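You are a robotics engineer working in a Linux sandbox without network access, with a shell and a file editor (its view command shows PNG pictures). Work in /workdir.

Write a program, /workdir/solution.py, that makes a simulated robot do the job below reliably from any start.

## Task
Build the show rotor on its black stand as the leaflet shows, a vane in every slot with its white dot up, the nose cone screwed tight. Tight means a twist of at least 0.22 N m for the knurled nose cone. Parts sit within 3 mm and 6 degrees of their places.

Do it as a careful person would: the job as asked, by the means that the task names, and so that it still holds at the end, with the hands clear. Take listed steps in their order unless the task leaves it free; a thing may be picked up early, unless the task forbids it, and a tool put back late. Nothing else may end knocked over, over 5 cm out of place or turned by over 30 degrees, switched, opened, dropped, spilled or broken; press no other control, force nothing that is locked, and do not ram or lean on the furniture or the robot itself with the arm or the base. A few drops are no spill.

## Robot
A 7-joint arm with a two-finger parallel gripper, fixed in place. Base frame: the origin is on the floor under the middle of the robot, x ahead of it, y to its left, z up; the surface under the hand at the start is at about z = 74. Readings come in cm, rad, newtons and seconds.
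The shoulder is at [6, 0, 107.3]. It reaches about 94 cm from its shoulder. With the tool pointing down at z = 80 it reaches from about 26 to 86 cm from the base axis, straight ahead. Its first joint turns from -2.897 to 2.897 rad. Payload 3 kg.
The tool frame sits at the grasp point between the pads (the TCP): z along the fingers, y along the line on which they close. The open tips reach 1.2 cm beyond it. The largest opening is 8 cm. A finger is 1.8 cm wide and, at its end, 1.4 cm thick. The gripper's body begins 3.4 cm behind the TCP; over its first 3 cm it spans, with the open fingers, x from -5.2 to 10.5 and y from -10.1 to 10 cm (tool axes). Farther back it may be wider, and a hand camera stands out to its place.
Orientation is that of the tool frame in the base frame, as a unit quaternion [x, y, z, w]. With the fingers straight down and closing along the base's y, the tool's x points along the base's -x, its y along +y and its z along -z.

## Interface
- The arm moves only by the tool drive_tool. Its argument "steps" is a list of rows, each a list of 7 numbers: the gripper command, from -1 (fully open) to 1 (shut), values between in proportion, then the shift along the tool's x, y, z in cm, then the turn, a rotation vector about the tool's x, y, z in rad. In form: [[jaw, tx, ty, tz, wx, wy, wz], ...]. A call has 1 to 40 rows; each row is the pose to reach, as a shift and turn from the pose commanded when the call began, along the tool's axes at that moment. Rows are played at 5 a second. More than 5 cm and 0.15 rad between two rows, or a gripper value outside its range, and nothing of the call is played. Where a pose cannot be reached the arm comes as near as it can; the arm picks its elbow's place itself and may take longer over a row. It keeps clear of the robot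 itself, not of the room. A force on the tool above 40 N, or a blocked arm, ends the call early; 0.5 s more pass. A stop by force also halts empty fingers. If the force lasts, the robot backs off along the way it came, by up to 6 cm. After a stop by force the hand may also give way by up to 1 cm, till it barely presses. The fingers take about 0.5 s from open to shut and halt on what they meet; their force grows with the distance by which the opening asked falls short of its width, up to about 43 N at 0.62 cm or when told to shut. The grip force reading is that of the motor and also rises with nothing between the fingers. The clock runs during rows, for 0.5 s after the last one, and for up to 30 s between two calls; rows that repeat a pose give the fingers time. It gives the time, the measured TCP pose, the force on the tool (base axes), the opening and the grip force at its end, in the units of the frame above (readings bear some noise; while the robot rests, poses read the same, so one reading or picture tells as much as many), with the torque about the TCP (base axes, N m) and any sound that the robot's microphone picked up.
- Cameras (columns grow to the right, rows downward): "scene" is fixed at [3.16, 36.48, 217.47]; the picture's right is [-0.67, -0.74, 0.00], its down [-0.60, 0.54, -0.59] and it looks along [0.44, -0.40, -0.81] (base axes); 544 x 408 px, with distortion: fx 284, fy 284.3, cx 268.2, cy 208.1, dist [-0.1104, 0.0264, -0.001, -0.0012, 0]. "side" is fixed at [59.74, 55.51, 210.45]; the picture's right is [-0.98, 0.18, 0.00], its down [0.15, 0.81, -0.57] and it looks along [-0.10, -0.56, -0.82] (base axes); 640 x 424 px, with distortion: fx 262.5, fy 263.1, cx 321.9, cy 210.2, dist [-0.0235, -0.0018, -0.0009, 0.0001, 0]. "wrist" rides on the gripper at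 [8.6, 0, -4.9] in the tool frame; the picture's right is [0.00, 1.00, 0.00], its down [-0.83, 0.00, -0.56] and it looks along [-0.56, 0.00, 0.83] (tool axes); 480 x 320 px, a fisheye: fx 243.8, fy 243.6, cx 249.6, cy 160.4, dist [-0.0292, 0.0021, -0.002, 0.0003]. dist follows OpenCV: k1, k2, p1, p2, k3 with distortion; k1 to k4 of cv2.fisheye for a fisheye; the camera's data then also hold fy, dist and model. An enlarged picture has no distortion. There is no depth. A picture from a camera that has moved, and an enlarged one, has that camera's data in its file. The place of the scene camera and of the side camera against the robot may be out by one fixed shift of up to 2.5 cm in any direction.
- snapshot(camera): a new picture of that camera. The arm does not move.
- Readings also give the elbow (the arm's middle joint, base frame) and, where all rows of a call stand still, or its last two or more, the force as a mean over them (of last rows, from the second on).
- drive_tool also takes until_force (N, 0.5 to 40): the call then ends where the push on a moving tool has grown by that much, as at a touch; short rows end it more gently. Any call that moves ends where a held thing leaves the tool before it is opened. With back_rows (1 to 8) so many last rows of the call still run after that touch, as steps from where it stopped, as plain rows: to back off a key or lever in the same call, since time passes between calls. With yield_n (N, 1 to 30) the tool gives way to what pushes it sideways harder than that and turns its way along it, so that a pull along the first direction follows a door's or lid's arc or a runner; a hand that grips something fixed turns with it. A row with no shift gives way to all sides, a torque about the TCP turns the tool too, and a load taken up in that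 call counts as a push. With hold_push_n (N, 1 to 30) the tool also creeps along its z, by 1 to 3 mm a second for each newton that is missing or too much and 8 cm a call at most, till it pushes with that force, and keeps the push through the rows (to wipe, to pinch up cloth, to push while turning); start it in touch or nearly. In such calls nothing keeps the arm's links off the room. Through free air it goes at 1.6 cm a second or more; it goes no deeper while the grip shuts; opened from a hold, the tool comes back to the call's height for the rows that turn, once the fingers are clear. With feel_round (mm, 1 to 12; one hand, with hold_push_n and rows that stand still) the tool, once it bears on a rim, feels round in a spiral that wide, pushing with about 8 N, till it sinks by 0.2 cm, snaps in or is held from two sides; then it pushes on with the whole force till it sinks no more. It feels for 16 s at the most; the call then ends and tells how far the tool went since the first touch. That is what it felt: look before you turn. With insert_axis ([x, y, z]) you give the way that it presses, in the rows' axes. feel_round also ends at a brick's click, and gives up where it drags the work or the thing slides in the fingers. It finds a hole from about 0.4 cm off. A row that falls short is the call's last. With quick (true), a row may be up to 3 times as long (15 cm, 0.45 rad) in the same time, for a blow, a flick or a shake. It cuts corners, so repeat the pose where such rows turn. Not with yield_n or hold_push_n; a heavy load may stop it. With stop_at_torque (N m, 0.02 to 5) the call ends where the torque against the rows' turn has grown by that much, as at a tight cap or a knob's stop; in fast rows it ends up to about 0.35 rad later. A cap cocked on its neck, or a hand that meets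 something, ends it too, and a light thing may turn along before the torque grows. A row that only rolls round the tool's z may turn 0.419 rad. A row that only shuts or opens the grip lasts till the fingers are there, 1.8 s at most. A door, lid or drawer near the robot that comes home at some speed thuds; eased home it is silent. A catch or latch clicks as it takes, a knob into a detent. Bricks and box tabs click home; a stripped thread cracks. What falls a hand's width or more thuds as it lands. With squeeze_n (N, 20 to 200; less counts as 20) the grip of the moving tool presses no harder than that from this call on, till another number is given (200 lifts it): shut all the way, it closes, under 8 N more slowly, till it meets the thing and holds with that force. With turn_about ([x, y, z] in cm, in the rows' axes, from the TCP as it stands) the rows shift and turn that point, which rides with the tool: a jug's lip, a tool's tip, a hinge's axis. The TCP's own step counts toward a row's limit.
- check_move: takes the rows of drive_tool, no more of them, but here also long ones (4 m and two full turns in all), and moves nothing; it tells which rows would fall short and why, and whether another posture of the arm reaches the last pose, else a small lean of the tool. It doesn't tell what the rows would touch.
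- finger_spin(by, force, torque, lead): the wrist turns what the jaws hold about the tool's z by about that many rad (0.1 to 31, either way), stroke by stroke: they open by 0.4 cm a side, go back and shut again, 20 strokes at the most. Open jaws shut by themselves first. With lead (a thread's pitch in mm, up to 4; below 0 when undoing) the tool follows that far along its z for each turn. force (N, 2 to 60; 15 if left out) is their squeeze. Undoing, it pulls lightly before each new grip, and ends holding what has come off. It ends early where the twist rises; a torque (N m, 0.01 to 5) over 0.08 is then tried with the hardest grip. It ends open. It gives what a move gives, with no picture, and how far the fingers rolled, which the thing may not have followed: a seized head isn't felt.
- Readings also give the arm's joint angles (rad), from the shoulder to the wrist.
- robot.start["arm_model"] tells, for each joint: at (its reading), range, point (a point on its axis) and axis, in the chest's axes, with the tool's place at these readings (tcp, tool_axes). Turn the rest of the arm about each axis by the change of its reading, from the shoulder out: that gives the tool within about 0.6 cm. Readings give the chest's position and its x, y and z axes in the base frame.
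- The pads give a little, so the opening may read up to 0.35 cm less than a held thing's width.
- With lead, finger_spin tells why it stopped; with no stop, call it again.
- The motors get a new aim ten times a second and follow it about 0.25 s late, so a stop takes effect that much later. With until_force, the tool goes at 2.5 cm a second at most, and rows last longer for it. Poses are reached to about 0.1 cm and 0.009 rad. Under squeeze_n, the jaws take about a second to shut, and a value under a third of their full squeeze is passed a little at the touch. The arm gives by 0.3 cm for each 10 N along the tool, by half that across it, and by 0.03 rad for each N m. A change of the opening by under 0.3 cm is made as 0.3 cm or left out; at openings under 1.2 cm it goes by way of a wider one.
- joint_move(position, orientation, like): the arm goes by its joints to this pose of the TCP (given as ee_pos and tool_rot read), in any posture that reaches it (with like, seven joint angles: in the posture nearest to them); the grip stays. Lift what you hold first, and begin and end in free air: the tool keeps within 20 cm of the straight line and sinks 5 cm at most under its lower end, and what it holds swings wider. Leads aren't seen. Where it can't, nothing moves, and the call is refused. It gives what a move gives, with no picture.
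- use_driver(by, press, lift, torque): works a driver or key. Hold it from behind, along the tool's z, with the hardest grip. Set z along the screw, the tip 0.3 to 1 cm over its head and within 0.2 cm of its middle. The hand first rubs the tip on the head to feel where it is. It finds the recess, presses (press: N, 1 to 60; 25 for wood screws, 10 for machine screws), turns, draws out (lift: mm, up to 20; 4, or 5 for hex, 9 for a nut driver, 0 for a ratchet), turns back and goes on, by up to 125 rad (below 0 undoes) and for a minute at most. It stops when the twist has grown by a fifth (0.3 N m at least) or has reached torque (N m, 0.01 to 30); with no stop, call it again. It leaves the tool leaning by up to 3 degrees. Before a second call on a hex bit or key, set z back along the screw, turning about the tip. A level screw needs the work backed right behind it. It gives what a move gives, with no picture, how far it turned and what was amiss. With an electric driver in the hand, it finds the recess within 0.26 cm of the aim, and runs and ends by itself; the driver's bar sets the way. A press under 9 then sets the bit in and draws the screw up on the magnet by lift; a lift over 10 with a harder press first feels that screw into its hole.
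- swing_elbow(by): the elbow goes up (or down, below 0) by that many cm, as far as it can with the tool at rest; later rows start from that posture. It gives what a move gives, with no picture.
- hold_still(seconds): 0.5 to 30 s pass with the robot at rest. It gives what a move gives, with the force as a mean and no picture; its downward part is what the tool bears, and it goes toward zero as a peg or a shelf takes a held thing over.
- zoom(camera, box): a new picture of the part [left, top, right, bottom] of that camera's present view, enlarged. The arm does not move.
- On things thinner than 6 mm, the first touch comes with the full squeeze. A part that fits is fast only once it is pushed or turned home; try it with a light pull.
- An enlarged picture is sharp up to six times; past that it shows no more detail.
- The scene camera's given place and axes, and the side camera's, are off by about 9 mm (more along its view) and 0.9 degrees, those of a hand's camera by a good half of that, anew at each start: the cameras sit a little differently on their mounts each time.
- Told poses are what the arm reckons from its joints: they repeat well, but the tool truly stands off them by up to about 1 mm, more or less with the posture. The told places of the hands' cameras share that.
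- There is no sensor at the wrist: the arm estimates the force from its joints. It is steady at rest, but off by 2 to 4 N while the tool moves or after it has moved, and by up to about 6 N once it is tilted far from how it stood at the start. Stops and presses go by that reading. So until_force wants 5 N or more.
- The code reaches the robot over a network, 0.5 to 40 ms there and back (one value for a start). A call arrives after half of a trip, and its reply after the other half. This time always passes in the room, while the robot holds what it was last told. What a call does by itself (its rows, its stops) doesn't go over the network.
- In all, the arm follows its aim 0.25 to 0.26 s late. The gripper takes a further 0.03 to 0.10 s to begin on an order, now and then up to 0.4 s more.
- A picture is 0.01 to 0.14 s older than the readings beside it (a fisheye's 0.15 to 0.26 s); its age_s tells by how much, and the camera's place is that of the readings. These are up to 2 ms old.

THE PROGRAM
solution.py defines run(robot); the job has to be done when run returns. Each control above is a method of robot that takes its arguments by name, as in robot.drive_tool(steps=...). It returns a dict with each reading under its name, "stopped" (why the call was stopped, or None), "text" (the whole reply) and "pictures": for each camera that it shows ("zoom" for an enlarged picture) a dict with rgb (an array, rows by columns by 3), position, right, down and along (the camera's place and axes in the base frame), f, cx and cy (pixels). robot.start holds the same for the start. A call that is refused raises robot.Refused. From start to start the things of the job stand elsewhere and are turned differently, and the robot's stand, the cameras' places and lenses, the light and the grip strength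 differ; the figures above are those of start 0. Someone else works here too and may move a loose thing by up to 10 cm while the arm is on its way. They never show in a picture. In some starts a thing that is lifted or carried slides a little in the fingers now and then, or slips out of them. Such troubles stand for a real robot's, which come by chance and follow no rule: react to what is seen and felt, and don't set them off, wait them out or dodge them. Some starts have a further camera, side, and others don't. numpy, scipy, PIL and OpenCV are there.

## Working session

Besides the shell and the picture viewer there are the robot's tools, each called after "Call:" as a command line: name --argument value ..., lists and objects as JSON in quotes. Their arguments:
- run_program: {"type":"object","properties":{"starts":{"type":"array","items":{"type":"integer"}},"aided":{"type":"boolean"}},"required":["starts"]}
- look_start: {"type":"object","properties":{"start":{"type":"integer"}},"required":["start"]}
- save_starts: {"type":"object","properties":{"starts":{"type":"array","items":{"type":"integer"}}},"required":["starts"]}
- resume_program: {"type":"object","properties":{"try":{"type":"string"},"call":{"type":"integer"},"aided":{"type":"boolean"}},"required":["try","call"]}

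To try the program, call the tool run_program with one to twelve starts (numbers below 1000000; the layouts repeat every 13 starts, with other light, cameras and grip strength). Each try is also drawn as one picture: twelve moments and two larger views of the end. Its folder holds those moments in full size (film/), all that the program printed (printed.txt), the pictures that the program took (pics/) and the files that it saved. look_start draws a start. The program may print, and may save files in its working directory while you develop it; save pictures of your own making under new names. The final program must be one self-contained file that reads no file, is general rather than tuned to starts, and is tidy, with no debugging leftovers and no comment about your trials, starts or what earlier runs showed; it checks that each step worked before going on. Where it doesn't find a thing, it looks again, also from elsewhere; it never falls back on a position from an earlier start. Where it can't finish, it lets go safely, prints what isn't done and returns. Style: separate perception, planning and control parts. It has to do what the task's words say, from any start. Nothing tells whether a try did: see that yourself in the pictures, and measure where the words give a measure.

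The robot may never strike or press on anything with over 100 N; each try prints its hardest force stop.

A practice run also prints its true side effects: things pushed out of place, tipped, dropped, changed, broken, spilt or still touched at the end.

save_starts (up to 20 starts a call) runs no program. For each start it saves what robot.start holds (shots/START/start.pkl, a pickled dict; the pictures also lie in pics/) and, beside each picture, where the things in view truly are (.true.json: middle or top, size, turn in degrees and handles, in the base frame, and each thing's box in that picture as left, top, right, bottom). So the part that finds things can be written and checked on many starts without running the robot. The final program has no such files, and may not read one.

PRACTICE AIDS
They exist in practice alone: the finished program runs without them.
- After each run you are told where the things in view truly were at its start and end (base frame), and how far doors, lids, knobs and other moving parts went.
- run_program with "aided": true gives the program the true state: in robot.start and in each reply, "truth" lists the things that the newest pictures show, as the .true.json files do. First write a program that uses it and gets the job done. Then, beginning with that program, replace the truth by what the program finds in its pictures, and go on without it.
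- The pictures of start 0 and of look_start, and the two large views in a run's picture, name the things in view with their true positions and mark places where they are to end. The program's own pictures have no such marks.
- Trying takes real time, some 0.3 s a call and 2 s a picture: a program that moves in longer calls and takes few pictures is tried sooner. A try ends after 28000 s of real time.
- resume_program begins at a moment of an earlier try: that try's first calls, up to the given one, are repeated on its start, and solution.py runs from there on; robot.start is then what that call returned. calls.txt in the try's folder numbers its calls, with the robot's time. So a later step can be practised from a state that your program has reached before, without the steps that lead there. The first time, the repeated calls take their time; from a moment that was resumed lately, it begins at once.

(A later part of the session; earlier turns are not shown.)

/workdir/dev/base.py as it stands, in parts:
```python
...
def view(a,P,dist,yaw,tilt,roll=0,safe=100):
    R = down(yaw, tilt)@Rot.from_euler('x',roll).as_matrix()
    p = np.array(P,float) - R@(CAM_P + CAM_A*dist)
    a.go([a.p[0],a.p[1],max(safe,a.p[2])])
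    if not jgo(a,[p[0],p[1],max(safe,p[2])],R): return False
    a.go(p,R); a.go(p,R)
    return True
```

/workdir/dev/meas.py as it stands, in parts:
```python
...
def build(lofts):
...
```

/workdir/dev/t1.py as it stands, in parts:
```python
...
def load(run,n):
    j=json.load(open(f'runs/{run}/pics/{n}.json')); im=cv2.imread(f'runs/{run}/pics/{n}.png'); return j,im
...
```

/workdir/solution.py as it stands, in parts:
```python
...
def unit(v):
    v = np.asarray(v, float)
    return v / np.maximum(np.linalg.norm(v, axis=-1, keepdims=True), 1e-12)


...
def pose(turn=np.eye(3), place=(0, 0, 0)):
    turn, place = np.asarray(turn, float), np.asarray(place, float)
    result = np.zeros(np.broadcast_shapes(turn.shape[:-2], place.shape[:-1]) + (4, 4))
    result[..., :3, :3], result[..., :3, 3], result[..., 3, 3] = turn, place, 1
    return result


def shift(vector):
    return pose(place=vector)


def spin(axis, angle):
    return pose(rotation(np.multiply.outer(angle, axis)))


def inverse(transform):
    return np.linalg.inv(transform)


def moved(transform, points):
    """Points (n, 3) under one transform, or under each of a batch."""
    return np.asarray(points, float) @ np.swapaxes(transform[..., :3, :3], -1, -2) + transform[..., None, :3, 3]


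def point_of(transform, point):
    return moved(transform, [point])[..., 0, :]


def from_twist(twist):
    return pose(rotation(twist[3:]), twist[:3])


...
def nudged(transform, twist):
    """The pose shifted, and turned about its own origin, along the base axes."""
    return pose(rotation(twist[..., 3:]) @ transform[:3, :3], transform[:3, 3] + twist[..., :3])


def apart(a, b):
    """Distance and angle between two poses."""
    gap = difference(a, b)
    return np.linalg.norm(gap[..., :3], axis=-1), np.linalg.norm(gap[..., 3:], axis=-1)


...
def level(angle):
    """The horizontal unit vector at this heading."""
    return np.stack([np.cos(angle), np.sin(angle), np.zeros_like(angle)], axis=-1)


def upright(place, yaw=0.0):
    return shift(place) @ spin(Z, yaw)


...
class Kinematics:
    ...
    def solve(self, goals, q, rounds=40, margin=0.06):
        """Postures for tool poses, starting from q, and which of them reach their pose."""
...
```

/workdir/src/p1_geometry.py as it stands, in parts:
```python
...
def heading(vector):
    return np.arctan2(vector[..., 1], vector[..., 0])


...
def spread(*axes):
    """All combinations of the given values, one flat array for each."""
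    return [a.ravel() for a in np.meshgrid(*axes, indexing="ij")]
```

```bash
cd /workdir && cat > src/p2_shapes.py <<'EOF'
# ======================================================================================================
# Shapes of the parts and of the hand
# ======================================================================================================


def ring(outline, z):
    return np.column_stack([outline, np.full(len(outline), z)])


def arc(radius, start, end, count):
    return radius * level(np.linspace(start, end, count))[:, :2]


def circle(radius, count=48):
    return arc(radius, 0, 2 * np.pi, count + 1)[:-1]


def mirrored(half):
    """A counter-clockwise outline from its half at positive y, given in the order of x."""
    half = np.array(half, float)
    return np.vstack([half * [1, -1], half[::-1]])


def inset(outline, distance):
    inward = unit(np.roll(outline, -1, 0) - outline)[:, ::-1] * [-1, 1]
    before = np.roll(inward, 1, 0)
    return outline + distance * (inward + before) / (1 + np.sum(inward * before, axis=1, keepdims=True))


def double_d(radius, flat):
    """A circle with two flats along x."""
    end = arc(radius, -np.arcsin(flat / radius), np.arcsin(flat / radius), 16)
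    return np.vstack([end, -end])


def lathe(profile, count=48, centre=(0, 0)):
    return [ring(circle(radius, count) + centre, z) for radius, z in profile]


def prism(outline, bottom, top):
    return [ring(outline, bottom), ring(outline, top)]


def block(low, high):
    corners = [(low[0], low[1]), (high[0], low[1]), (high[0], high[1]), (low[0], high[1])]
    return prism(corners, low[2], high[2])


class Shape:
    """A solid made of lofts. A loft is a stack of counter-clockwise rings with equally many corners."""

    def __init__(self, *lofts, grain=0.25):
        pieces = zip(*(self._mesh(np.array(loft)) for loft in lofts))
        self.edges, self.sides, self.triangles, self.normals, self.signs = map(np.concatenate, pieces)
        corners = self.edges[:, 0]
        self.middle = (corners.min(axis=0) + corners.max(axis=0)) / 2
        self.radius = np.linalg.norm(corners - self.middle, axis=1).max()
        self.cloud = self.surface(grain)

    @staticmethod
    def _mesh(rings):
        """Edges with the normals of their two sides; triangles with normal and sign (-1 cuts a cap out)."""
        ahead = np.roll(rings, -1, axis=1)
        a, b, c, d = rings[:-1], ahead[:-1], ahead[1:], rings[1:]
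        walls = unit(np.cross(c - a, d - b))
        centres = np.broadcast_to(rings[[0, -1]].mean(axis=1, keepdims=True), (2, *rings.shape[1:]))
        fans = np.cross(rings[[0, -1]] - centres, ahead[[0, -1]] - centres)
        facing = np.broadcast_to(unit(fans.sum(axis=1, keepdims=True)), fans.shape)
        caps = facing * np.array([-1, 1])[:, None, None]
        layers = np.concatenate([caps[:1], walls, caps[1:]])

        def rows(*groups):
            return np.concatenate([np.stack(group, axis=2).reshape(-1, len(group), 3) for group in groups])

        return (rows((a, d), (rings, ahead)), rows((walls, np.roll(walls, 1, axis=1)), (layers[:-1], layers[1:])),
                rows((a, b, c), (a, c, d), (centres, rings[[0, -1]], ahead[[0, -1]])),
                np.concatenate([walls, walls, caps]).reshape(-1, 3),
                np.r_[np.ones(2 * walls[..., 0].size), np.sign(np.sum(fans * facing, axis=2)).ravel()])

    def surface(self, grain):
        """Points all over the surface, about `grain` apart."""
        a, b, c = self.triangles.transpose(1, 0, 2)
        counts = (np.linalg.norm(np.cross(b - a, c - a), axis=1) * 2 / grain ** 2).astype(int) + 1
        mix = np.random.default_rng(0).dirichlet([0.7] * 3, counts.sum())
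        points = np.vstack([self.edges[:, 0], np.einsum("nk,nkj->nj", mix, np.repeat(self.triangles, counts, 0))])
        return points[np.unique(np.round(points / grain), axis=0, return_index=True)[1]]

    def hides(self, points, eye):
        """Which of the points lie behind this solid; points and eye are in its own frame."""
        rays, axis = unit(points - eye), self.middle - eye
        near = np.linalg.norm(np.cross(rays, axis), axis=1) < self.radius
        front = np.sum((eye - self.triangles[:, 0]) * self.normals, axis=1) > 0
        corners = self.triangles[front] - eye
        planes = np.cross(np.roll(corners, 1, axis=1), np.roll(corners, 2, axis=1))
        volume = np.sum(corners[:, 0] * planes[:, 0], axis=1)
        planes = (planes * np.sign(volume)[:, None, None]).astype(np.float32)
        u, v, w = rays[near].astype(np.float32) @ planes.transpose(1, 2, 0)
        ray, triangle = np.nonzero((u > 0) & (v > 0) & (w > 0))
        depth = np.abs(volume[triangle]) / (u[ray, triangle] + v[ray, triangle] + w[ray, triangle])
        before = depth < np.linalg.norm(points[near] - eye, axis=1)[ray] - 0.03
        hidden = np.zeros(len(points), bool)
        hidden[near] = np.bincount(ray, self.signs[front][triangle] * before, near.sum()) > 0.5
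        return hidden

    def outline(self, eye, gap):
        """Points, `gap` apart, on the contours and creases that the eye sees, and the edges' directions."""
        seen = np.sum((eye - self.edges.mean(axis=1))[:, None] * self.sides, axis=2) > 0
        crease = np.sum(self.sides[:, 0] * self.sides[:, 1], axis=1) < 0.8
        edges = self.edges[(seen[:, 0] != seen[:, 1]) | (seen.any(axis=1) & crease)]
        spans = edges[:, 1] - edges[:, 0]
        lengths = np.linalg.norm(spans, axis=1)
        ends = np.cumsum(lengths)
        marks = np.arange(gap / 2, ends[-1], gap)
        index = np.searchsorted(ends, marks)
        directions = spans[index] / lengths[index, None]
        points = edges[index, 1] - directions * (ends[index] - marks)[:, None]
        visible = ~self.hides(points, eye)
        return points[visible], directions[visible]


SLOTS = 10
FLANGE_TOP, SHAFT_TOP, STUD_TOP = 5.0, 9.13, 10.53
SLOT_RADIUS, SLOT_FLOOR, DISC_TOP, HUB_TOP = 3.293, 0.3, 2.1, 4.3
VANE_LENGTH, VANE_HEIGHT, DOT = 6.41, 2.4, np.array([0.405, 0, 2.4])
PLATE_TOP = 2.1


def stand_shape():
    """Origin on the table; the shaft's flats run along x."""
    body = lathe([(6.2, 0), (6.2, 0.85), (6.05, 1), (2, 1), (2, 4.45), (3, 4.45), (3, 4.93), (2.93, FLANGE_TOP)], 64)
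    shaft = prism(double_d(0.8, 0.65), FLANGE_TOP, SHAFT_TOP - 0.13) + [ring(double_d(0.67, 0.52), SHAFT_TOP)]
    stud = lathe([(0.39, SHAFT_TOP), (0.39, STUD_TOP - 0.09), (0.3, STUD_TOP)], 20)
    screws = [lathe([(0.46, 1), (0.46, 1.05)], 16, at) for at in arc(5.03, np.pi / 4, 7 * np.pi / 4, 4)]
    return Shape(body, shaft, stud, *screws)


def disc_shape():
    """Origin at the bottom; the bore's flats run along x, where a slot is too."""
    pitch, neck = 2 * np.pi / SLOTS, np.arcsin(0.372 / 4.5)
    tooth = np.vstack([[(4.086, -0.372), (SLOT_RADIUS, -0.588), (SLOT_RADIUS, 0.588), (4.086, 0.372)],
                       arc(4.5, neck, pitch - neck, 5)])
    rim = moved(spin(Z, pitch * np.arange(SLOTS)), ring(tooth, 0)).reshape(-1, 3)[:, :2]
    body = prism(rim, SLOT_FLOOR, DISC_TOP - 0.08) + [ring(inset(rim, 0.08), DISC_TOP)]
    hub = moved(spin(Z, -np.pi * 15 / 32), np.vstack(lathe([(1.9, DISC_TOP), (1.9, 4.2), (1.8, HUB_TOP)], 32)))
    bore = [ring(double_d(0.923, 0.777), HUB_TOP)] + prism(double_d(0.823, 0.677), HUB_TOP - 0.1, DISC_TOP + 0.01)
    return Shape(lathe([(4.5, 0), (4.5, SLOT_FLOOR)], 60), body, [*hub.reshape(3, 32, 3), *bore])


def vane_shape():
    """Origin at the bottom of the root's inner face; x runs along the blade and the dot is on top."""
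    root = prism(mirrored([(0, 0.552), (0.718, 0.322), (1.239, 0.322)]), 0, VANE_HEIGHT)
    platform = block((1.239, -0.983, 0), (1.605, 0.983, VANE_HEIGHT))
    chord = np.array([0.003, 0.03, 0.09, 0.18, 0.3, 0.45, 0.6, 0.75, 0.9, 1])[::-1]
    profile = 1.4845 * np.sqrt(chord) + np.polyval([-0.5075, 1.4215, -1.758, -0.63, 0], chord)
    blade = []
    for s in np.linspace(0, 1, 9):
        half, camber = (0.397 - 0.127 * s) * profile + 0.005, 0.62 * chord * (1 - chord) - 0.099
        section = np.column_stack([np.zeros(20), np.r_[camber + half, (camber - half)[::-1]],
                                   2.29 * (0.5 - np.r_[chord, chord[::-1]])])
        twist = -0.014 + 0.671 * s - 0.552 * s * (1 - s)
        blade.append(moved(shift((1.605 + (VANE_LENGTH - 1.605) * s, 0, 1.19)) @ spin(X, twist), section))
    dot = lathe([(0.281, VANE_HEIGHT), (0.281, VANE_HEIGHT + 0.005)], 16, DOT[:2])
    return Shape(root, platform, blade, dot, grain=0.15)


STAND, DISC, VANE = stand_shape(), disc_shape(), vane_shape()
PLATE = Shape(lathe([(4.3, 0), (4.3, 0.3), (2.37, 0.3), (2.37, PLATE_TOP), (0.48, PLATE_TOP), (0.48, 1.6)], 64))
CONE = Shape(lathe([(2, 0), (2, 1.4), (1.9, 2.1), (1.6, 2.9), (1.1, 3.6), (0.5, 4.05), (0.05, 4.2)], 40))
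HOLDER = Shape(block((-3.9, -9.2, 0), (3.9, 9.2, 0.4)), block((2.0, -9.2, 0.4), (3.9, 9.2, 1.4)), grain=0.35)
LEAFLET = Shape([block((0, -21.5, 0), (15, 21.5, 0))[0], block((7.4, -21.5, 27), (7.6, 21.5, 27))[0]], grain=0.8)

# The hand as boxes (low corner, high corner) in the tool frame. The finger is the one at positive y,
# measured from its pad; the gripper's body, a box beside it, camera, bracket and wrist follow.
FINGER_BOXES = np.array([[(-0.9, 0, -0.7), (0.9, 1.45, 1.2)],
                         [(-1.0, 0, -1.6), (1.0, 2.0, -0.7)],
                         [(-1.1, 0, -3.5), (1.1, 2.7, -1.6)]])
BODY_BOXES = np.array([[(-2.1, -10.1, -11), (2.1, 10.1, -3.4)],
                       [(-5.2, -1.6, -9), (-2, 1.6, -4.4)],
                       [(7.7, -1.4, -9), (11.3, 1.4, -4.8)],
                       [(2, -1.4, -11), (8.5, 1.4, -6.8)],
                       [(-5, -9.2, -22), (5, 5, -11)]])


def hand_boxes(width):
    finger = FINGER_BOXES + Y * width / 2
    return np.concatenate([finger, -finger[:, ::-1] * [1, 1, 0] + finger * Z, BODY_BOXES])


EOF
cat > src/p3_vision.py <<'EOF'
# ======================================================================================================
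# Perception: pictures of the hand camera, and fitting shapes to them
# ======================================================================================================

LENS_AXES = np.array([(0, 1, 0), (-0.8267, 0, -0.5627), (-0.5627, 0, 0.8267)]).T


class Lens:
    """The hand camera: its fisheye, and its pose on the tool, which the calibration corrects."""

    def __init__(self, picture):
        self.mount = pose(LENS_AXES, (8.6, 0, -4.87))
        self.focal, self.bend = picture["f"], picture["dist"][0]
        self.centre = np.array([picture["cx"], picture["cy"]])
        self.size = np.array(picture["rgb"].shape[1::-1])

    def box(self, tool, target, radius):
        """The part of the fisheye picture that shows a ball in the room."""
        x, y, z = seen = point_of(inverse(tool @ self.mount), target)
        angle = np.arctan2(np.hypot(x, y), z)
        half = np.clip(self.focal * np.arctan(radius / np.linalg.norm(seen)), 34, 125)
        middle = self.centre + self.focal * angle * (1 + self.bend * angle ** 2) * unit((x, y))
        middle = np.clip(middle, half, self.size - half)
        return np.r_[middle - half, middle + half].astype(int).tolist()


class View:
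    """An enlarged picture, with the hand as it stood."""

    def __init__(self, picture, lens, place, width):
        axes = Rotation.from_matrix(np.column_stack([picture[k] for k in ("right", "down", "along")]) @ LENS_AXES.T)
        self.tool, self.lens, self.width = pose(axes.as_matrix(), place), lens, width
        self.rgb, self.focal = picture["rgb"], picture["f"]
        self.centre = np.array([picture["cx"], picture["cy"]])
        self.size = np.array(self.rgb.shape[1::-1])
        self._blurred = {}
        grain = np.median(np.linalg.norm(np.diff(self.blurred(1), axis=1), axis=2))
        self.faint = max(2.0, 2.5 * grain)

    @property
    def camera(self):
        return self.tool @ self.lens.mount

    @property
    def eye(self):
        return self.camera[:3, 3]

    def blurred(self, steps):
        if steps not in self._blurred:
            self._blurred[steps] = cv2.GaussianBlur(self.rgb.astype(np.float32), (0, 0), 0.7 * steps)
        return self._blurred[steps]

    def project(self, points):
        camera = self.camera
        seen = (points - camera[:3, 3]) @ camera[:3, :3]
        return self.centre + self.focal * seen[..., :2] / np.maximum(seen[..., 2:], 0.1)

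    def pixel_size(self, point):
        return max((point - self.eye) @ self.camera[:3, 2], 1.0) / self.focal

    def shows(self, points):
        """Which points are in the picture and not behind the fingers or the gripper's body."""
        pixels = self.project(points)
        shown = np.all((pixels > 3) & (pixels < self.size - 4), axis=-1)
        eye = self.lens.mount[:3, 3]
        rays = moved(inverse(self.tool), points[shown]) - eye + 1e-9
        free = np.ones(len(rays), bool)
        for box in hand_boxes(self.width)[:7]:
            steps = (box[:, None] - eye) / rays
            enter, leave = steps.min(axis=0).max(axis=1), steps.max(axis=0).min(axis=1)
            free &= (enter > leave) | (enter > 1) | (leave < 0)
        shown[shown] = free
        return shown

    def nearest_edges(self, pixels, normals, spread_px):
        """How far along each normal the most likely edge lies, and how much it counts (0 to 1)."""
        stride = max(1, int(spread_px / 3))
        reach = int(2.5 * spread_px / stride) + 3
        offsets = np.arange(-reach, reach + 1.0) * stride
        lines = pixels[:, None] + offsets[:, None] * normals[:, None]
        beside = normals[:, None, ::-1] * [1.5 * stride, -1.5 * stride]
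        profile = sum(sample(self.blurred(stride), lines + k * beside) for k in (-1, 0, 1)) / 3
        slope = np.linalg.norm(profile[:, 2:] - profile[:, :-2], axis=2) / 2
        left, peak, right, offsets = slope[:, :-2], slope[:, 1:-1], slope[:, 2:], offsets[2:-2]
        between_pixels = 0.5 * stride * (left - right) / np.minimum(left - 2 * peak + right, -1e-6)
        offsets = offsets + np.clip(between_pixels, -stride, stride)
        weight = ((peak >= left) & (peak > right)) * peak ** 2 / (peak ** 2 + self.faint ** 2)
        weight = weight * np.exp(-0.5 * (offsets / spread_px) ** 2)
        best = np.arange(len(pixels)), weight.argmax(axis=1)
        return offsets[best], weight[best]


def sample(image, pixels):
    pixels = pixels.astype(np.float32)
    return cv2.remap(image, pixels[..., 0], pixels[..., 1], cv2.INTER_LINEAR, borderMode=cv2.BORDER_REPLICATE)


def unscreened(view, points, others):
    """Which points the view shows, with neither the hand nor one of the other things before them."""
    shown = view.shows(points)
    for other in others:
        back = inverse(other.pose)
        shown[shown] = ~other.shape.hides(moved(back, points[shown]), point_of(back, view.eye))
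    return shown


class Sighting:
    """The edges of a shape at a supposed pose, paired with the edges of one picture."""

    def __init__(self, shape, supposed, view, slack, others):
        pixel = view.pixel_size(point_of(supposed, shape.middle))
        spread_px = float(np.clip(slack / pixel, 1.2, 30))
        points, directions = shape.outline(point_of(inverse(supposed), view.eye), pixel * max(4, spread_px))
        shown = unscreened(view, moved(supposed, points), others)
        self.view, self.points = view, points[shown]
        self.pixels = view.project(moved(supposed, self.points))
        along = view.project(moved(supposed, self.points + 0.01 * directions[shown])) - self.pixels
        self.normals = unit(along)[:, ::-1] * [1, -1]
        self.offsets = self.weights = np.zeros(0)
        if shown.any():
            self.offsets, self.weights = view.nearest_edges(self.pixels, self.normals, spread_px)
        self.scale = np.sqrt(self.weights) / (2 * spread_px)

    def misses(self, supposed):
        moves = self.view.project(moved(supposed, self.points)) - self.pixels
        return self.scale * (np.sum(moves * self.normals, axis=1) - self.offsets)


COARSE, FINE = (0.4, 0.25, 0.15, 0.1), (0.1, 0.06, 0.04, 0.025, 0.015, 0.015)


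def adjust(shape, views, place, freedom, slacks, others=()):
    """Finds the parameters x, about `freedom` large, for which the poses `place(x)`, one a view, suit the
    pictures best. Also tells the support: the share of the shape's edges that the pictures bear out."""
    freedom = np.asarray(freedom, float)
    x = np.zeros(len(freedom))
    for slack in slacks:
        sightings = [Sighting(shape, at, view, slack, others) for at, view in zip(place(x * freedom), views)]

        def misses(y):
            return np.concatenate([y] + [s.misses(at) for s, at in zip(sightings, place(y * freedom))])

        now = misses(x)
        jacobian = np.column_stack([misses(x + 1e-3 * e) - now for e in np.eye(len(x))]) / 1e-3
        x = x - np.linalg.solve(jacobian.T @ jacobian, jacobian.T @ now)
    weights = np.concatenate([s.weights for s in sightings])
    return x * freedom, weights.sum() / (len(weights) + 10)


def fit(shape, views, guess, freedom, slacks, others=()):
    """The pose near `guess` that suits the pictures, and its support. `freedom` is how far it may shift and
    turn, about its middle, along the base axes."""
    centred, back = guess @ shift(shape.middle), shift(-shape.middle)
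    x, support = adjust(shape, views, lambda x: [nudged(centred, x) @ back] * len(views), freedom, slacks, others)
    return nudged(centred, x) @ back, support


def calibrate(lens, views, stand):
    """Corrects the camera's pose on the tool from views of the stand; gives the stand's pose and support."""
    for slacks in (COARSE, FINE, FINE[2:]):
        cameras = np.array([view.camera for view in views])

        def apparent(x):
            return cameras @ inverse(cameras @ from_twist(x[:6])) @ nudged(stand, x[6:])

        freedom = [0.5] * 3 + [0.02] * 3 + [1, 1, 0.3, 0.003, 0.003, 0.1]
        x, support = adjust(STAND, views, apparent, freedom, slacks)
        lens.mount, stand = lens.mount @ from_twist(x[:6]), nudged(stand, x[6:])
    return stand, support


EOF
cat > build.sh <<'EOF'
#!/bin/sh
# build.sh [dev tail ...] : solution.py = src/p*.py + tails ; lib.py = the same without tails
cd /workdir && cat src/p*.py > lib.py && cat lib.py "$@" > solution.py
EOF
chmod +x build.sh; ./build.sh
cat > dev/dv.py <<'EOF'
import sys,os,time,pickle; os.environ['OMP_NUM_THREADS']='1'; os.environ['OPENBLAS_NUM_THREADS']='1'
sys.path.insert(0,'/workdir')
from lib import *
import lib
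np.set_printoptions(precision=3,suppress=True,linewidth=170)
def overlay(view,items,size=640,slack=0.02,others=()):
    o=cv2.resize(view.rgb[...,::-1],None,fx=2,fy=2,interpolation=cv2.INTER_CUBIC)
    for shape,T in items:
        s=Sighting(shape,T,view,slack,others)
        for (u,v),w in zip(s.pixels,s.weights): cv2.circle(o,(int((u*2+.5)*8),int((v*2+.5)*8)),9,(0,255,0) if w>0.5 else (0,0,255),-1,cv2.LINE_AA,3)
    return cv2.resize(o,(size,size),interpolation=cv2.INTER_AREA)
def sheet(ims,cols=3,name='/workdir/v.png'):
    ims=list(ims); ims+=[np.zeros_like(ims[0])]*(-len(ims)%cols)
    cv2.imwrite(name,np.vstack([np.hstack(ims[i:i+cols]) for i in range(0,len(ims),cols)]))
def show(T): return np.r_[T[:3,3],np.degrees(Rotation.from_matrix(T[:3,:3]).as_euler('xyz'))]
def wrist(): return pickle.load(open('/workdir/shots/0/start.pkl','rb'))['pictures']['wrist']
EOF
cat > dev/t8.py <<'EOF'
from dv import *
print([len(s.cloud) for s in (STAND,DISC,VANE,PLATE,CONE,HOLDER,LEAFLET)],[len(s.triangles) for s in (STAND,DISC,VANE)])
L=pickle.load(open('runs/005_start0/log.pkl','rb')); lens=Lens(wrist())
V={t:[View(l['pic'],lens,l['ee'],l['width']) for l in L if l['tag']==t] for t in set(l['tag'] for l in L)}
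print({k:len(v) for k,v in V.items()}, [round(v.faint,1) for v in V['stand']])
t=time.time(); S,sup=calibrate(lens,V['stand'],upright((57.3,16.2,74),1.5)); print(time.time()-t,show(S),sup,show(inverse(Lens(wrist()).mount)@lens.mount),np.load('dev/cal0.npy'))
F=[1,1,1,.2,.2,.3]; ims=[overlay(V['stand'][0],[(STAND,S)])]
for tag,sh,g in (('stand',STAND,S),('disc',DISC,upright((52.9,42.7,74),np.radians(75))),('vane2',VANE,upright((52.2,51.0,74),0.08)),('vane',VANE,upright((47.1,10.1,74),np.radians(130)))):
    for v in V[tag]:
        t=time.time(); T,sup=fit(sh,[v],g,F,COARSE+FINE); print(tag,'%.2f'%(time.time()-t),show(T),'%.2f'%sup, int(v.focal))
    ims.append(overlay(v,[(sh,T)]))
ims.append(overlay(V['plate'][0],[(PLATE,fit(PLATE,V['plate'],upright((46.1,1.4,74)),F,COARSE+FINE)[0])]))
sheet(ims)
EOF
python3 dev/t8.py; python3 -c "
import pickle
print([pickle.load(open(f'shots/{s}/start.pkl','rb'))['chest position'] for s in range(13)])"
```

```text
[6306, 5488, 2129, 2428, 1089, 2905, 5691] [1592, 1164, 464]
{'disc': 9, 'vane2': 9, 'plate': 8, 'stand': 8, 'vane': 8, 'shaft': 8} [np.float32(2.5), np.float32(2.6), np.float32(2.6), np.float32(2.7), np.float32(2.5), np.float32(2.5), np.float32(2.7), np.float32(2.6)]
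2.7535178661346436 [57.482 16.115 73.893 -0.788  0.431 88.274] 0.4577509665407274 [-0.283 -0.162  0.162 -1.178  0.78  -0.091] [-0.059  0.424  0.154 -0.007  0.007 -0.01 ]
stand 0.17 [57.397 15.936 74.071 -0.78  -0.388 89.787] 0.82 683
stand 0.16 [57.467 16.045 73.926 -0.926 -0.709 89.533] 0.81 779
stand 0.17 [57.545 15.781 73.962  0.116 -0.377 88.835] 0.70 701
stand 0.16 [57.487 15.964 73.738  0.448 -0.93  89.844] 0.80 808
stand 0.18 [57.67  15.91  73.74   0.872  0.082 89.865] 0.81 672
stand 0.16 [57.467 16.125 73.902 -0.691  0.532 89.535] 0.80 679
stand 0.16 [57.515 16.101 73.835 -1.009  0.469 89.265] 0.81 614
stand 0.14 [57.658 16.121 73.769 -0.008  0.912 89.614] 0.87 626
disc 0.36 [52.492 42.759 73.811  1.    -0.08  77.589] 0.45 928
disc 0.69 [52.908 42.76  73.494  2.171 -1.28  76.403] 0.28 910
disc 0.28 [52.722 42.581 73.851  0.194 -0.876 78.979] 0.73 904
disc 0.33 [52.751 42.652 73.684  0.464 -0.874 79.348] 0.82 833
disc 0.28 [52.989 42.705 73.903  0.816 -0.015 79.038] 0.78 923
disc 0.32 [52.963 42.722 73.776  0.919  0.178 79.285] 0.79 886
disc 0.51 [52.986 42.949 73.891  0.479  0.712 79.119] 0.82 945
disc 0.36 [52.56  43.057 73.955  1.893 -3.132 77.346] 0.46 929
disc 0.50 [52.728 42.856 73.771  3.313 -2.899 73.03 ] 0.26 993
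vane2 0.13 [52.071 50.728 74.489 -1.472 -1.45   3.599] 0.27 1303
vane2 0.12 [51.734 50.908 74.159  0.437  2.532  3.248] 0.37 1392
vane2 0.13 [52.151 50.894 73.855  2.321  1.667  4.326] 0.30 1354
vane2 0.29 [52.205 50.991 73.844  3.443  0.256  1.521] 0.36 1564
vane2 0.25 [52.365 51.05  73.373  1.949  0.988  5.198] 0.37 1317
vane2 0.30 [52.291 51.007 73.624 -1.779  1.553  1.206] 0.49 1383
vane2 0.24 [52.434 51.173 73.795 -1.555  1.688 -0.69 ] 0.76 1260
vane2 0.23 [52.06  51.169 73.557 -3.369 -0.229  0.177] 0.49 1305
vane2 0.17 [52.04  51.205 73.736  0.255  0.142 -0.777] 0.73 1184
vane 0.15 [ 46.716  10.078  73.268   0.155  -5.888 126.699] 0.41 1734
vane 0.14 [ 46.985   9.788  73.685   4.081   0.912 126.878] 0.30 1394
vane 0.13 [ 47.058  10.223  73.593   0.645  -0.482 130.223] 0.36 1740
vane 0.12 [ 47.2     9.553  74.202   1.369   2.434 132.737] 0.49 1717
vane 0.10 [ 47.352   9.833  73.953   0.795   0.537 132.868] 0.79 1790
vane 0.15 [ 47.164  10.049  73.98    0.254   2.393 132.679] 0.74 1723
vane 0.16 [ 47.232  10.03   73.827  -0.485   2.157 133.211] 0.80 1440
vane 0.15 [ 47.362  10.044  73.986   0.713   2.204 132.884] 0.75 1790
[[0.01, -0.0, 107.31], [0.0, 0.0, 107.29], [-0.01, 0.0, 107.31], [0.0, -0.01, 107.31], [0.0, 0.0, 107.31], [0.01, 0.02, 107.31], [-0.01, 0.01, 107.31], [0.02, 0.01, 107.31], [-0.01, -0.0, 107.31], [-0.01, -0.01, 107.29], [-0.02, -0.01, 107.3], [0.02, 0.0, 107.31], [-0.03, -0.02, 107.29]]
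```

```bash
cd /workdir && python3 - <<'EOF'
import re
p='src/p3_vision.py'; s=open(p).read()
s=s.replace('''        self._blurred = {}
''','''        self._blurred, self._trends = {}, {}
''')
s=s.replace('''    def project(self, points):
        camera''','''    def trend(self, blur):
        """The edges' normals as vectors of twice their angle, at most 1 long, smeared over `blur` pixels."""
        blur = int(np.clip(blur, 1, 20))
        if blur not in self._trends:
            dy, dx = np.gradient(self.blurred(1 + blur // 4), axis=(0, 1))
            doubled = np.stack([np.sum(dx * dx - dy * dy, axis=2), np.sum(2 * dx * dy, axis=2)], axis=2)
            doubled /= np.sum(dx * dx + dy * dy, axis=2, keepdims=True) + 4 * self.faint ** 2
            self._trends[blur] = cv2.GaussianBlur(doubled, (0, 0), blur) * np.sqrt(blur)
        return self._trends[blur]

    def project(self, points):
        camera''')
a=s.index('class Sighting:'); b=s.index('    def misses(self, supposed)')
s=s[:a]+'''def seen_edges(shape, supposed, view, gap, others):
    """Points (in the shape's frame) on the edges that the view shows, and their normals in the picture."""
    points, directions = shape.outline(point_of(inverse(supposed), view.eye), gap)
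    shown = unscreened(view, moved(supposed, points), others)
    points, ahead = points[shown], (points + 0.01 * directions)[shown]
    along = view.project(moved(supposed, ahead)) - view.project(moved(supposed, points))
    return points, unit(along)[:, ::-1] * [1, -1]


class Sighting:
    """The edges of a shape at a supposed pose, paired with the edges of one picture."""

    def __init__(self, shape, supposed, view, slack, others):
        pixel = view.pixel_size(point_of(supposed, shape.middle))
        spread_px = float(np.clip(slack / pixel, 1.2, 30))
        self.view = view
        self.points, self.normals = seen_edges(shape, supposed, view, pixel * max(4, spread_px), others)
        self.pixels = view.project(moved(supposed, self.points))
        self.offsets = self.weights = np.zeros(0)
        if len(self.points):
            self.offsets, self.weights = view.nearest_edges(self.pixels, self.normals, spread_px)
        self.scale = np.sqrt(self.weights) / (2 * spread_px)

'''+s[b:]
s=s.replace("COARSE, FINE = (0.4, 0.25, 0.15, 0.1), (0.1, 0.06, 0.04, 0.025, 0.015, 0.015)","COARSE, FINE = (0.25, 0.2, 0.15, 0.12), (0.1, 0.07, 0.05, 0.035, 0.025, 0.015, 0.015)")
a=s.index('def calibrate(')
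s=s[:a]+'''def scan(shape, views, guess, reach, turn=0.0, others=()):
    """The best of the poses within `reach` along the table and `turn` about the vertical from the guess."""
    step = reach / 8
    along, turns = np.linspace(-reach, reach, 17), int(turn * shape.radius / step / 1.5)
    x, y, yaw = spread(along, along, np.arange(-turns, turns + 1) * turn / max(turns, 1))
    twists = np.column_stack([x, y, np.zeros((len(x), 3)), yaw])
    poses = nudged(guess @ shift(shape.middle), twists) @ shift(-shape.middle)
    score = -1e-3 * np.sum(twists ** 2, axis=1)
    for view in views:
        points, normals = seen_edges(shape, guess, view, shape.radius / 14, others)
        if len(points):
            trend = view.trend(0.6 * step / view.pixel_size(point_of(guess, shape.middle)))
            doubled = level(2 * heading(normals))[:, :2]
            score += np.sum(sample(trend, view.project(moved(poses, points))) * doubled, axis=(1, 2))
    return poses[score.argmax()]


def calibrate(lens, views, stand):
    """Corrects the camera's pose on the tool from views of the stand; gives the stand's pose and support."""
    freedom = np.array([0.5] * 3 + [0.02] * 3 + [1, 1, 0.3, 0.003, 0.003, 0.1])

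    def apparent(x):
        return cameras @ inverse(cameras @ from_twist(x[:6])) @ nudged(stand, x[6:])

    def misses(x):
        return np.r_[x / freedom, (point_of(apparent(x), 3 * Z) - point_of(singly, 3 * Z)).ravel() / 0.1]

    cameras = np.array([view.camera for view in views])
    singly = np.array([fit(STAND, [view], scan(STAND, [view], stand, 2), [1, 1, 1, 0.03, 0.03, 0.1], COARSE + FINE)[0]
                       for view in views])
    x = least_squares(misses, np.zeros(12), loss="soft_l1").x
    for slacks in (FINE, FINE[2:], None):
        lens.mount, stand = lens.mount @ from_twist(x[:6]), nudged(stand, x[6:])
        cameras = np.array([view.camera for view in views])
        if slacks:
            x, support = adjust(STAND, views, apparent, freedom, slacks)
    return stand, support


'''
open(p,'w').write(s)
s=open('dev/t8.py').read()
s=s.replace("fit(sh,[v],g,F","fit(sh,[v],scan(sh,[v],g,1.0,0.2),F")
open('dev/t8.py','w').write(s)
EOF
./build.sh; python3 dev/t8.py
```

```text
[6306, 5488, 2129, 2428, 1089, 2905, 5691] [1592, 1164, 464]
{'plate': 8, 'vane': 8, 'stand': 8, 'shaft': 8, 'vane2': 9, 'disc': 9} [np.float32(2.5), np.float32(2.6), np.float32(2.6), np.float32(2.7), np.float32(2.5), np.float32(2.5), np.float32(2.7), np.float32(2.6)]
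4.897699594497681 [57.471 16.07  73.955 -0.036 -0.019 88.717] 0.7696409948295919 [-0.09   0.419  0.136 -0.432  0.484 -0.999] [-0.059  0.424  0.154 -0.007  0.007 -0.01 ]
stand 1.12 [57.478 16.067 73.982 -0.032 -0.095 90.74 ] 0.82 683
stand 0.37 [57.513 16.076 73.937 -0.184  0.117 90.213] 0.81 779
stand 0.39 [57.465 16.057 73.957 -0.029 -0.062 89.754] 0.79 701
stand 0.38 [57.488 16.083 73.928 -0.277 -0.043 90.346] 0.80 808
stand 0.59 [57.453 16.08  73.955 -0.048 -0.018 90.31 ] 0.81 672
stand 1.44 [57.452 16.069 73.944 -0.063 -0.022 90.153] 0.80 679
stand 0.46 [57.469 16.062 73.954  0.068  0.1   89.706] 0.81 614
stand 0.40 [57.482 16.085 73.968  0.011 -0.017 90.4  ] 0.87 626
disc 0.76 [52.794 42.831 73.951 -0.042 -0.11  79.859] 0.79 928
disc 1.59 [52.804 42.844 73.991 -0.127  0.116 79.873] 0.80 910
disc 0.57 [52.803 42.834 73.969  0.024 -0.01  79.898] 0.78 904
disc 0.81 [52.804 42.829 73.943 -0.199  0.013 79.86 ] 0.82 833
disc 1.34 [52.801 42.827 73.961 -0.02   0.047 79.923] 0.78 923
disc 0.86 [52.815 42.818 73.947 -0.111 -0.075 79.877] 0.79 886
disc 0.82 [52.794 42.846 73.96  -0.035 -0.061 79.907] 0.82 945
disc 1.36 [52.814 42.83  73.978 -0.126 -0.071 79.878] 0.80 929
disc 0.71 [52.799 42.833 73.965  0.024  0.151 79.841] 0.82 993
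vane2 0.15 [52.136 51.061 74.02   0.428  1.385 -0.251] 0.77 1303
vane2 0.16 [52.077 51.045 74.096 -0.017  1.125 -0.312] 0.69 1392
vane2 0.17 [52.128 51.054 74.068  0.36   1.661 -0.132] 0.77 1354
vane2 0.17 [52.15  51.091 73.948 -0.362  1.049 -0.422] 0.76 1564
vane2 0.17 [52.126 51.058 74.03   0.362  1.535 -0.156] 0.77 1317
vane2 0.21 [52.151 51.041 74.025  0.101  1.396 -0.22 ] 0.76 1383
vane2 0.28 [52.12  51.095 73.972  0.374  1.415 -0.25 ] 0.80 1260
vane2 0.32 [52.142 51.058 74.038  0.386  1.287 -0.277] 0.68 1305
vane2 0.20 [52.141 51.079 73.98   0.315  1.251 -0.274] 0.73 1184
vane 0.23 [ 47.232   9.849  73.968   0.286   1.276 133.572] 0.74 1734
vane 0.22 [ 47.239   9.861  74.047   0.071   1.744 133.724] 0.84 1394
vane 0.32 [ 47.216   9.834  74.058   0.556   1.295 133.542] 0.77 1740
vane 0.20 [ 47.219   9.876  73.915   0.313   1.368 133.561] 0.71 1717
vane 0.30 [ 47.218   9.862  73.995   0.052   1.1   133.637] 0.78 1790
vane 0.27 [ 47.246   9.834  74.077   0.32    1.571 133.57 ] 0.74 1723
vane 0.26 [ 47.233   9.913  74.098   0.029   1.142 133.653] 0.80 1440
vane 0.24 [ 47.27    9.864  74.087   0.088   1.512 133.65 ] 0.75 1790
```

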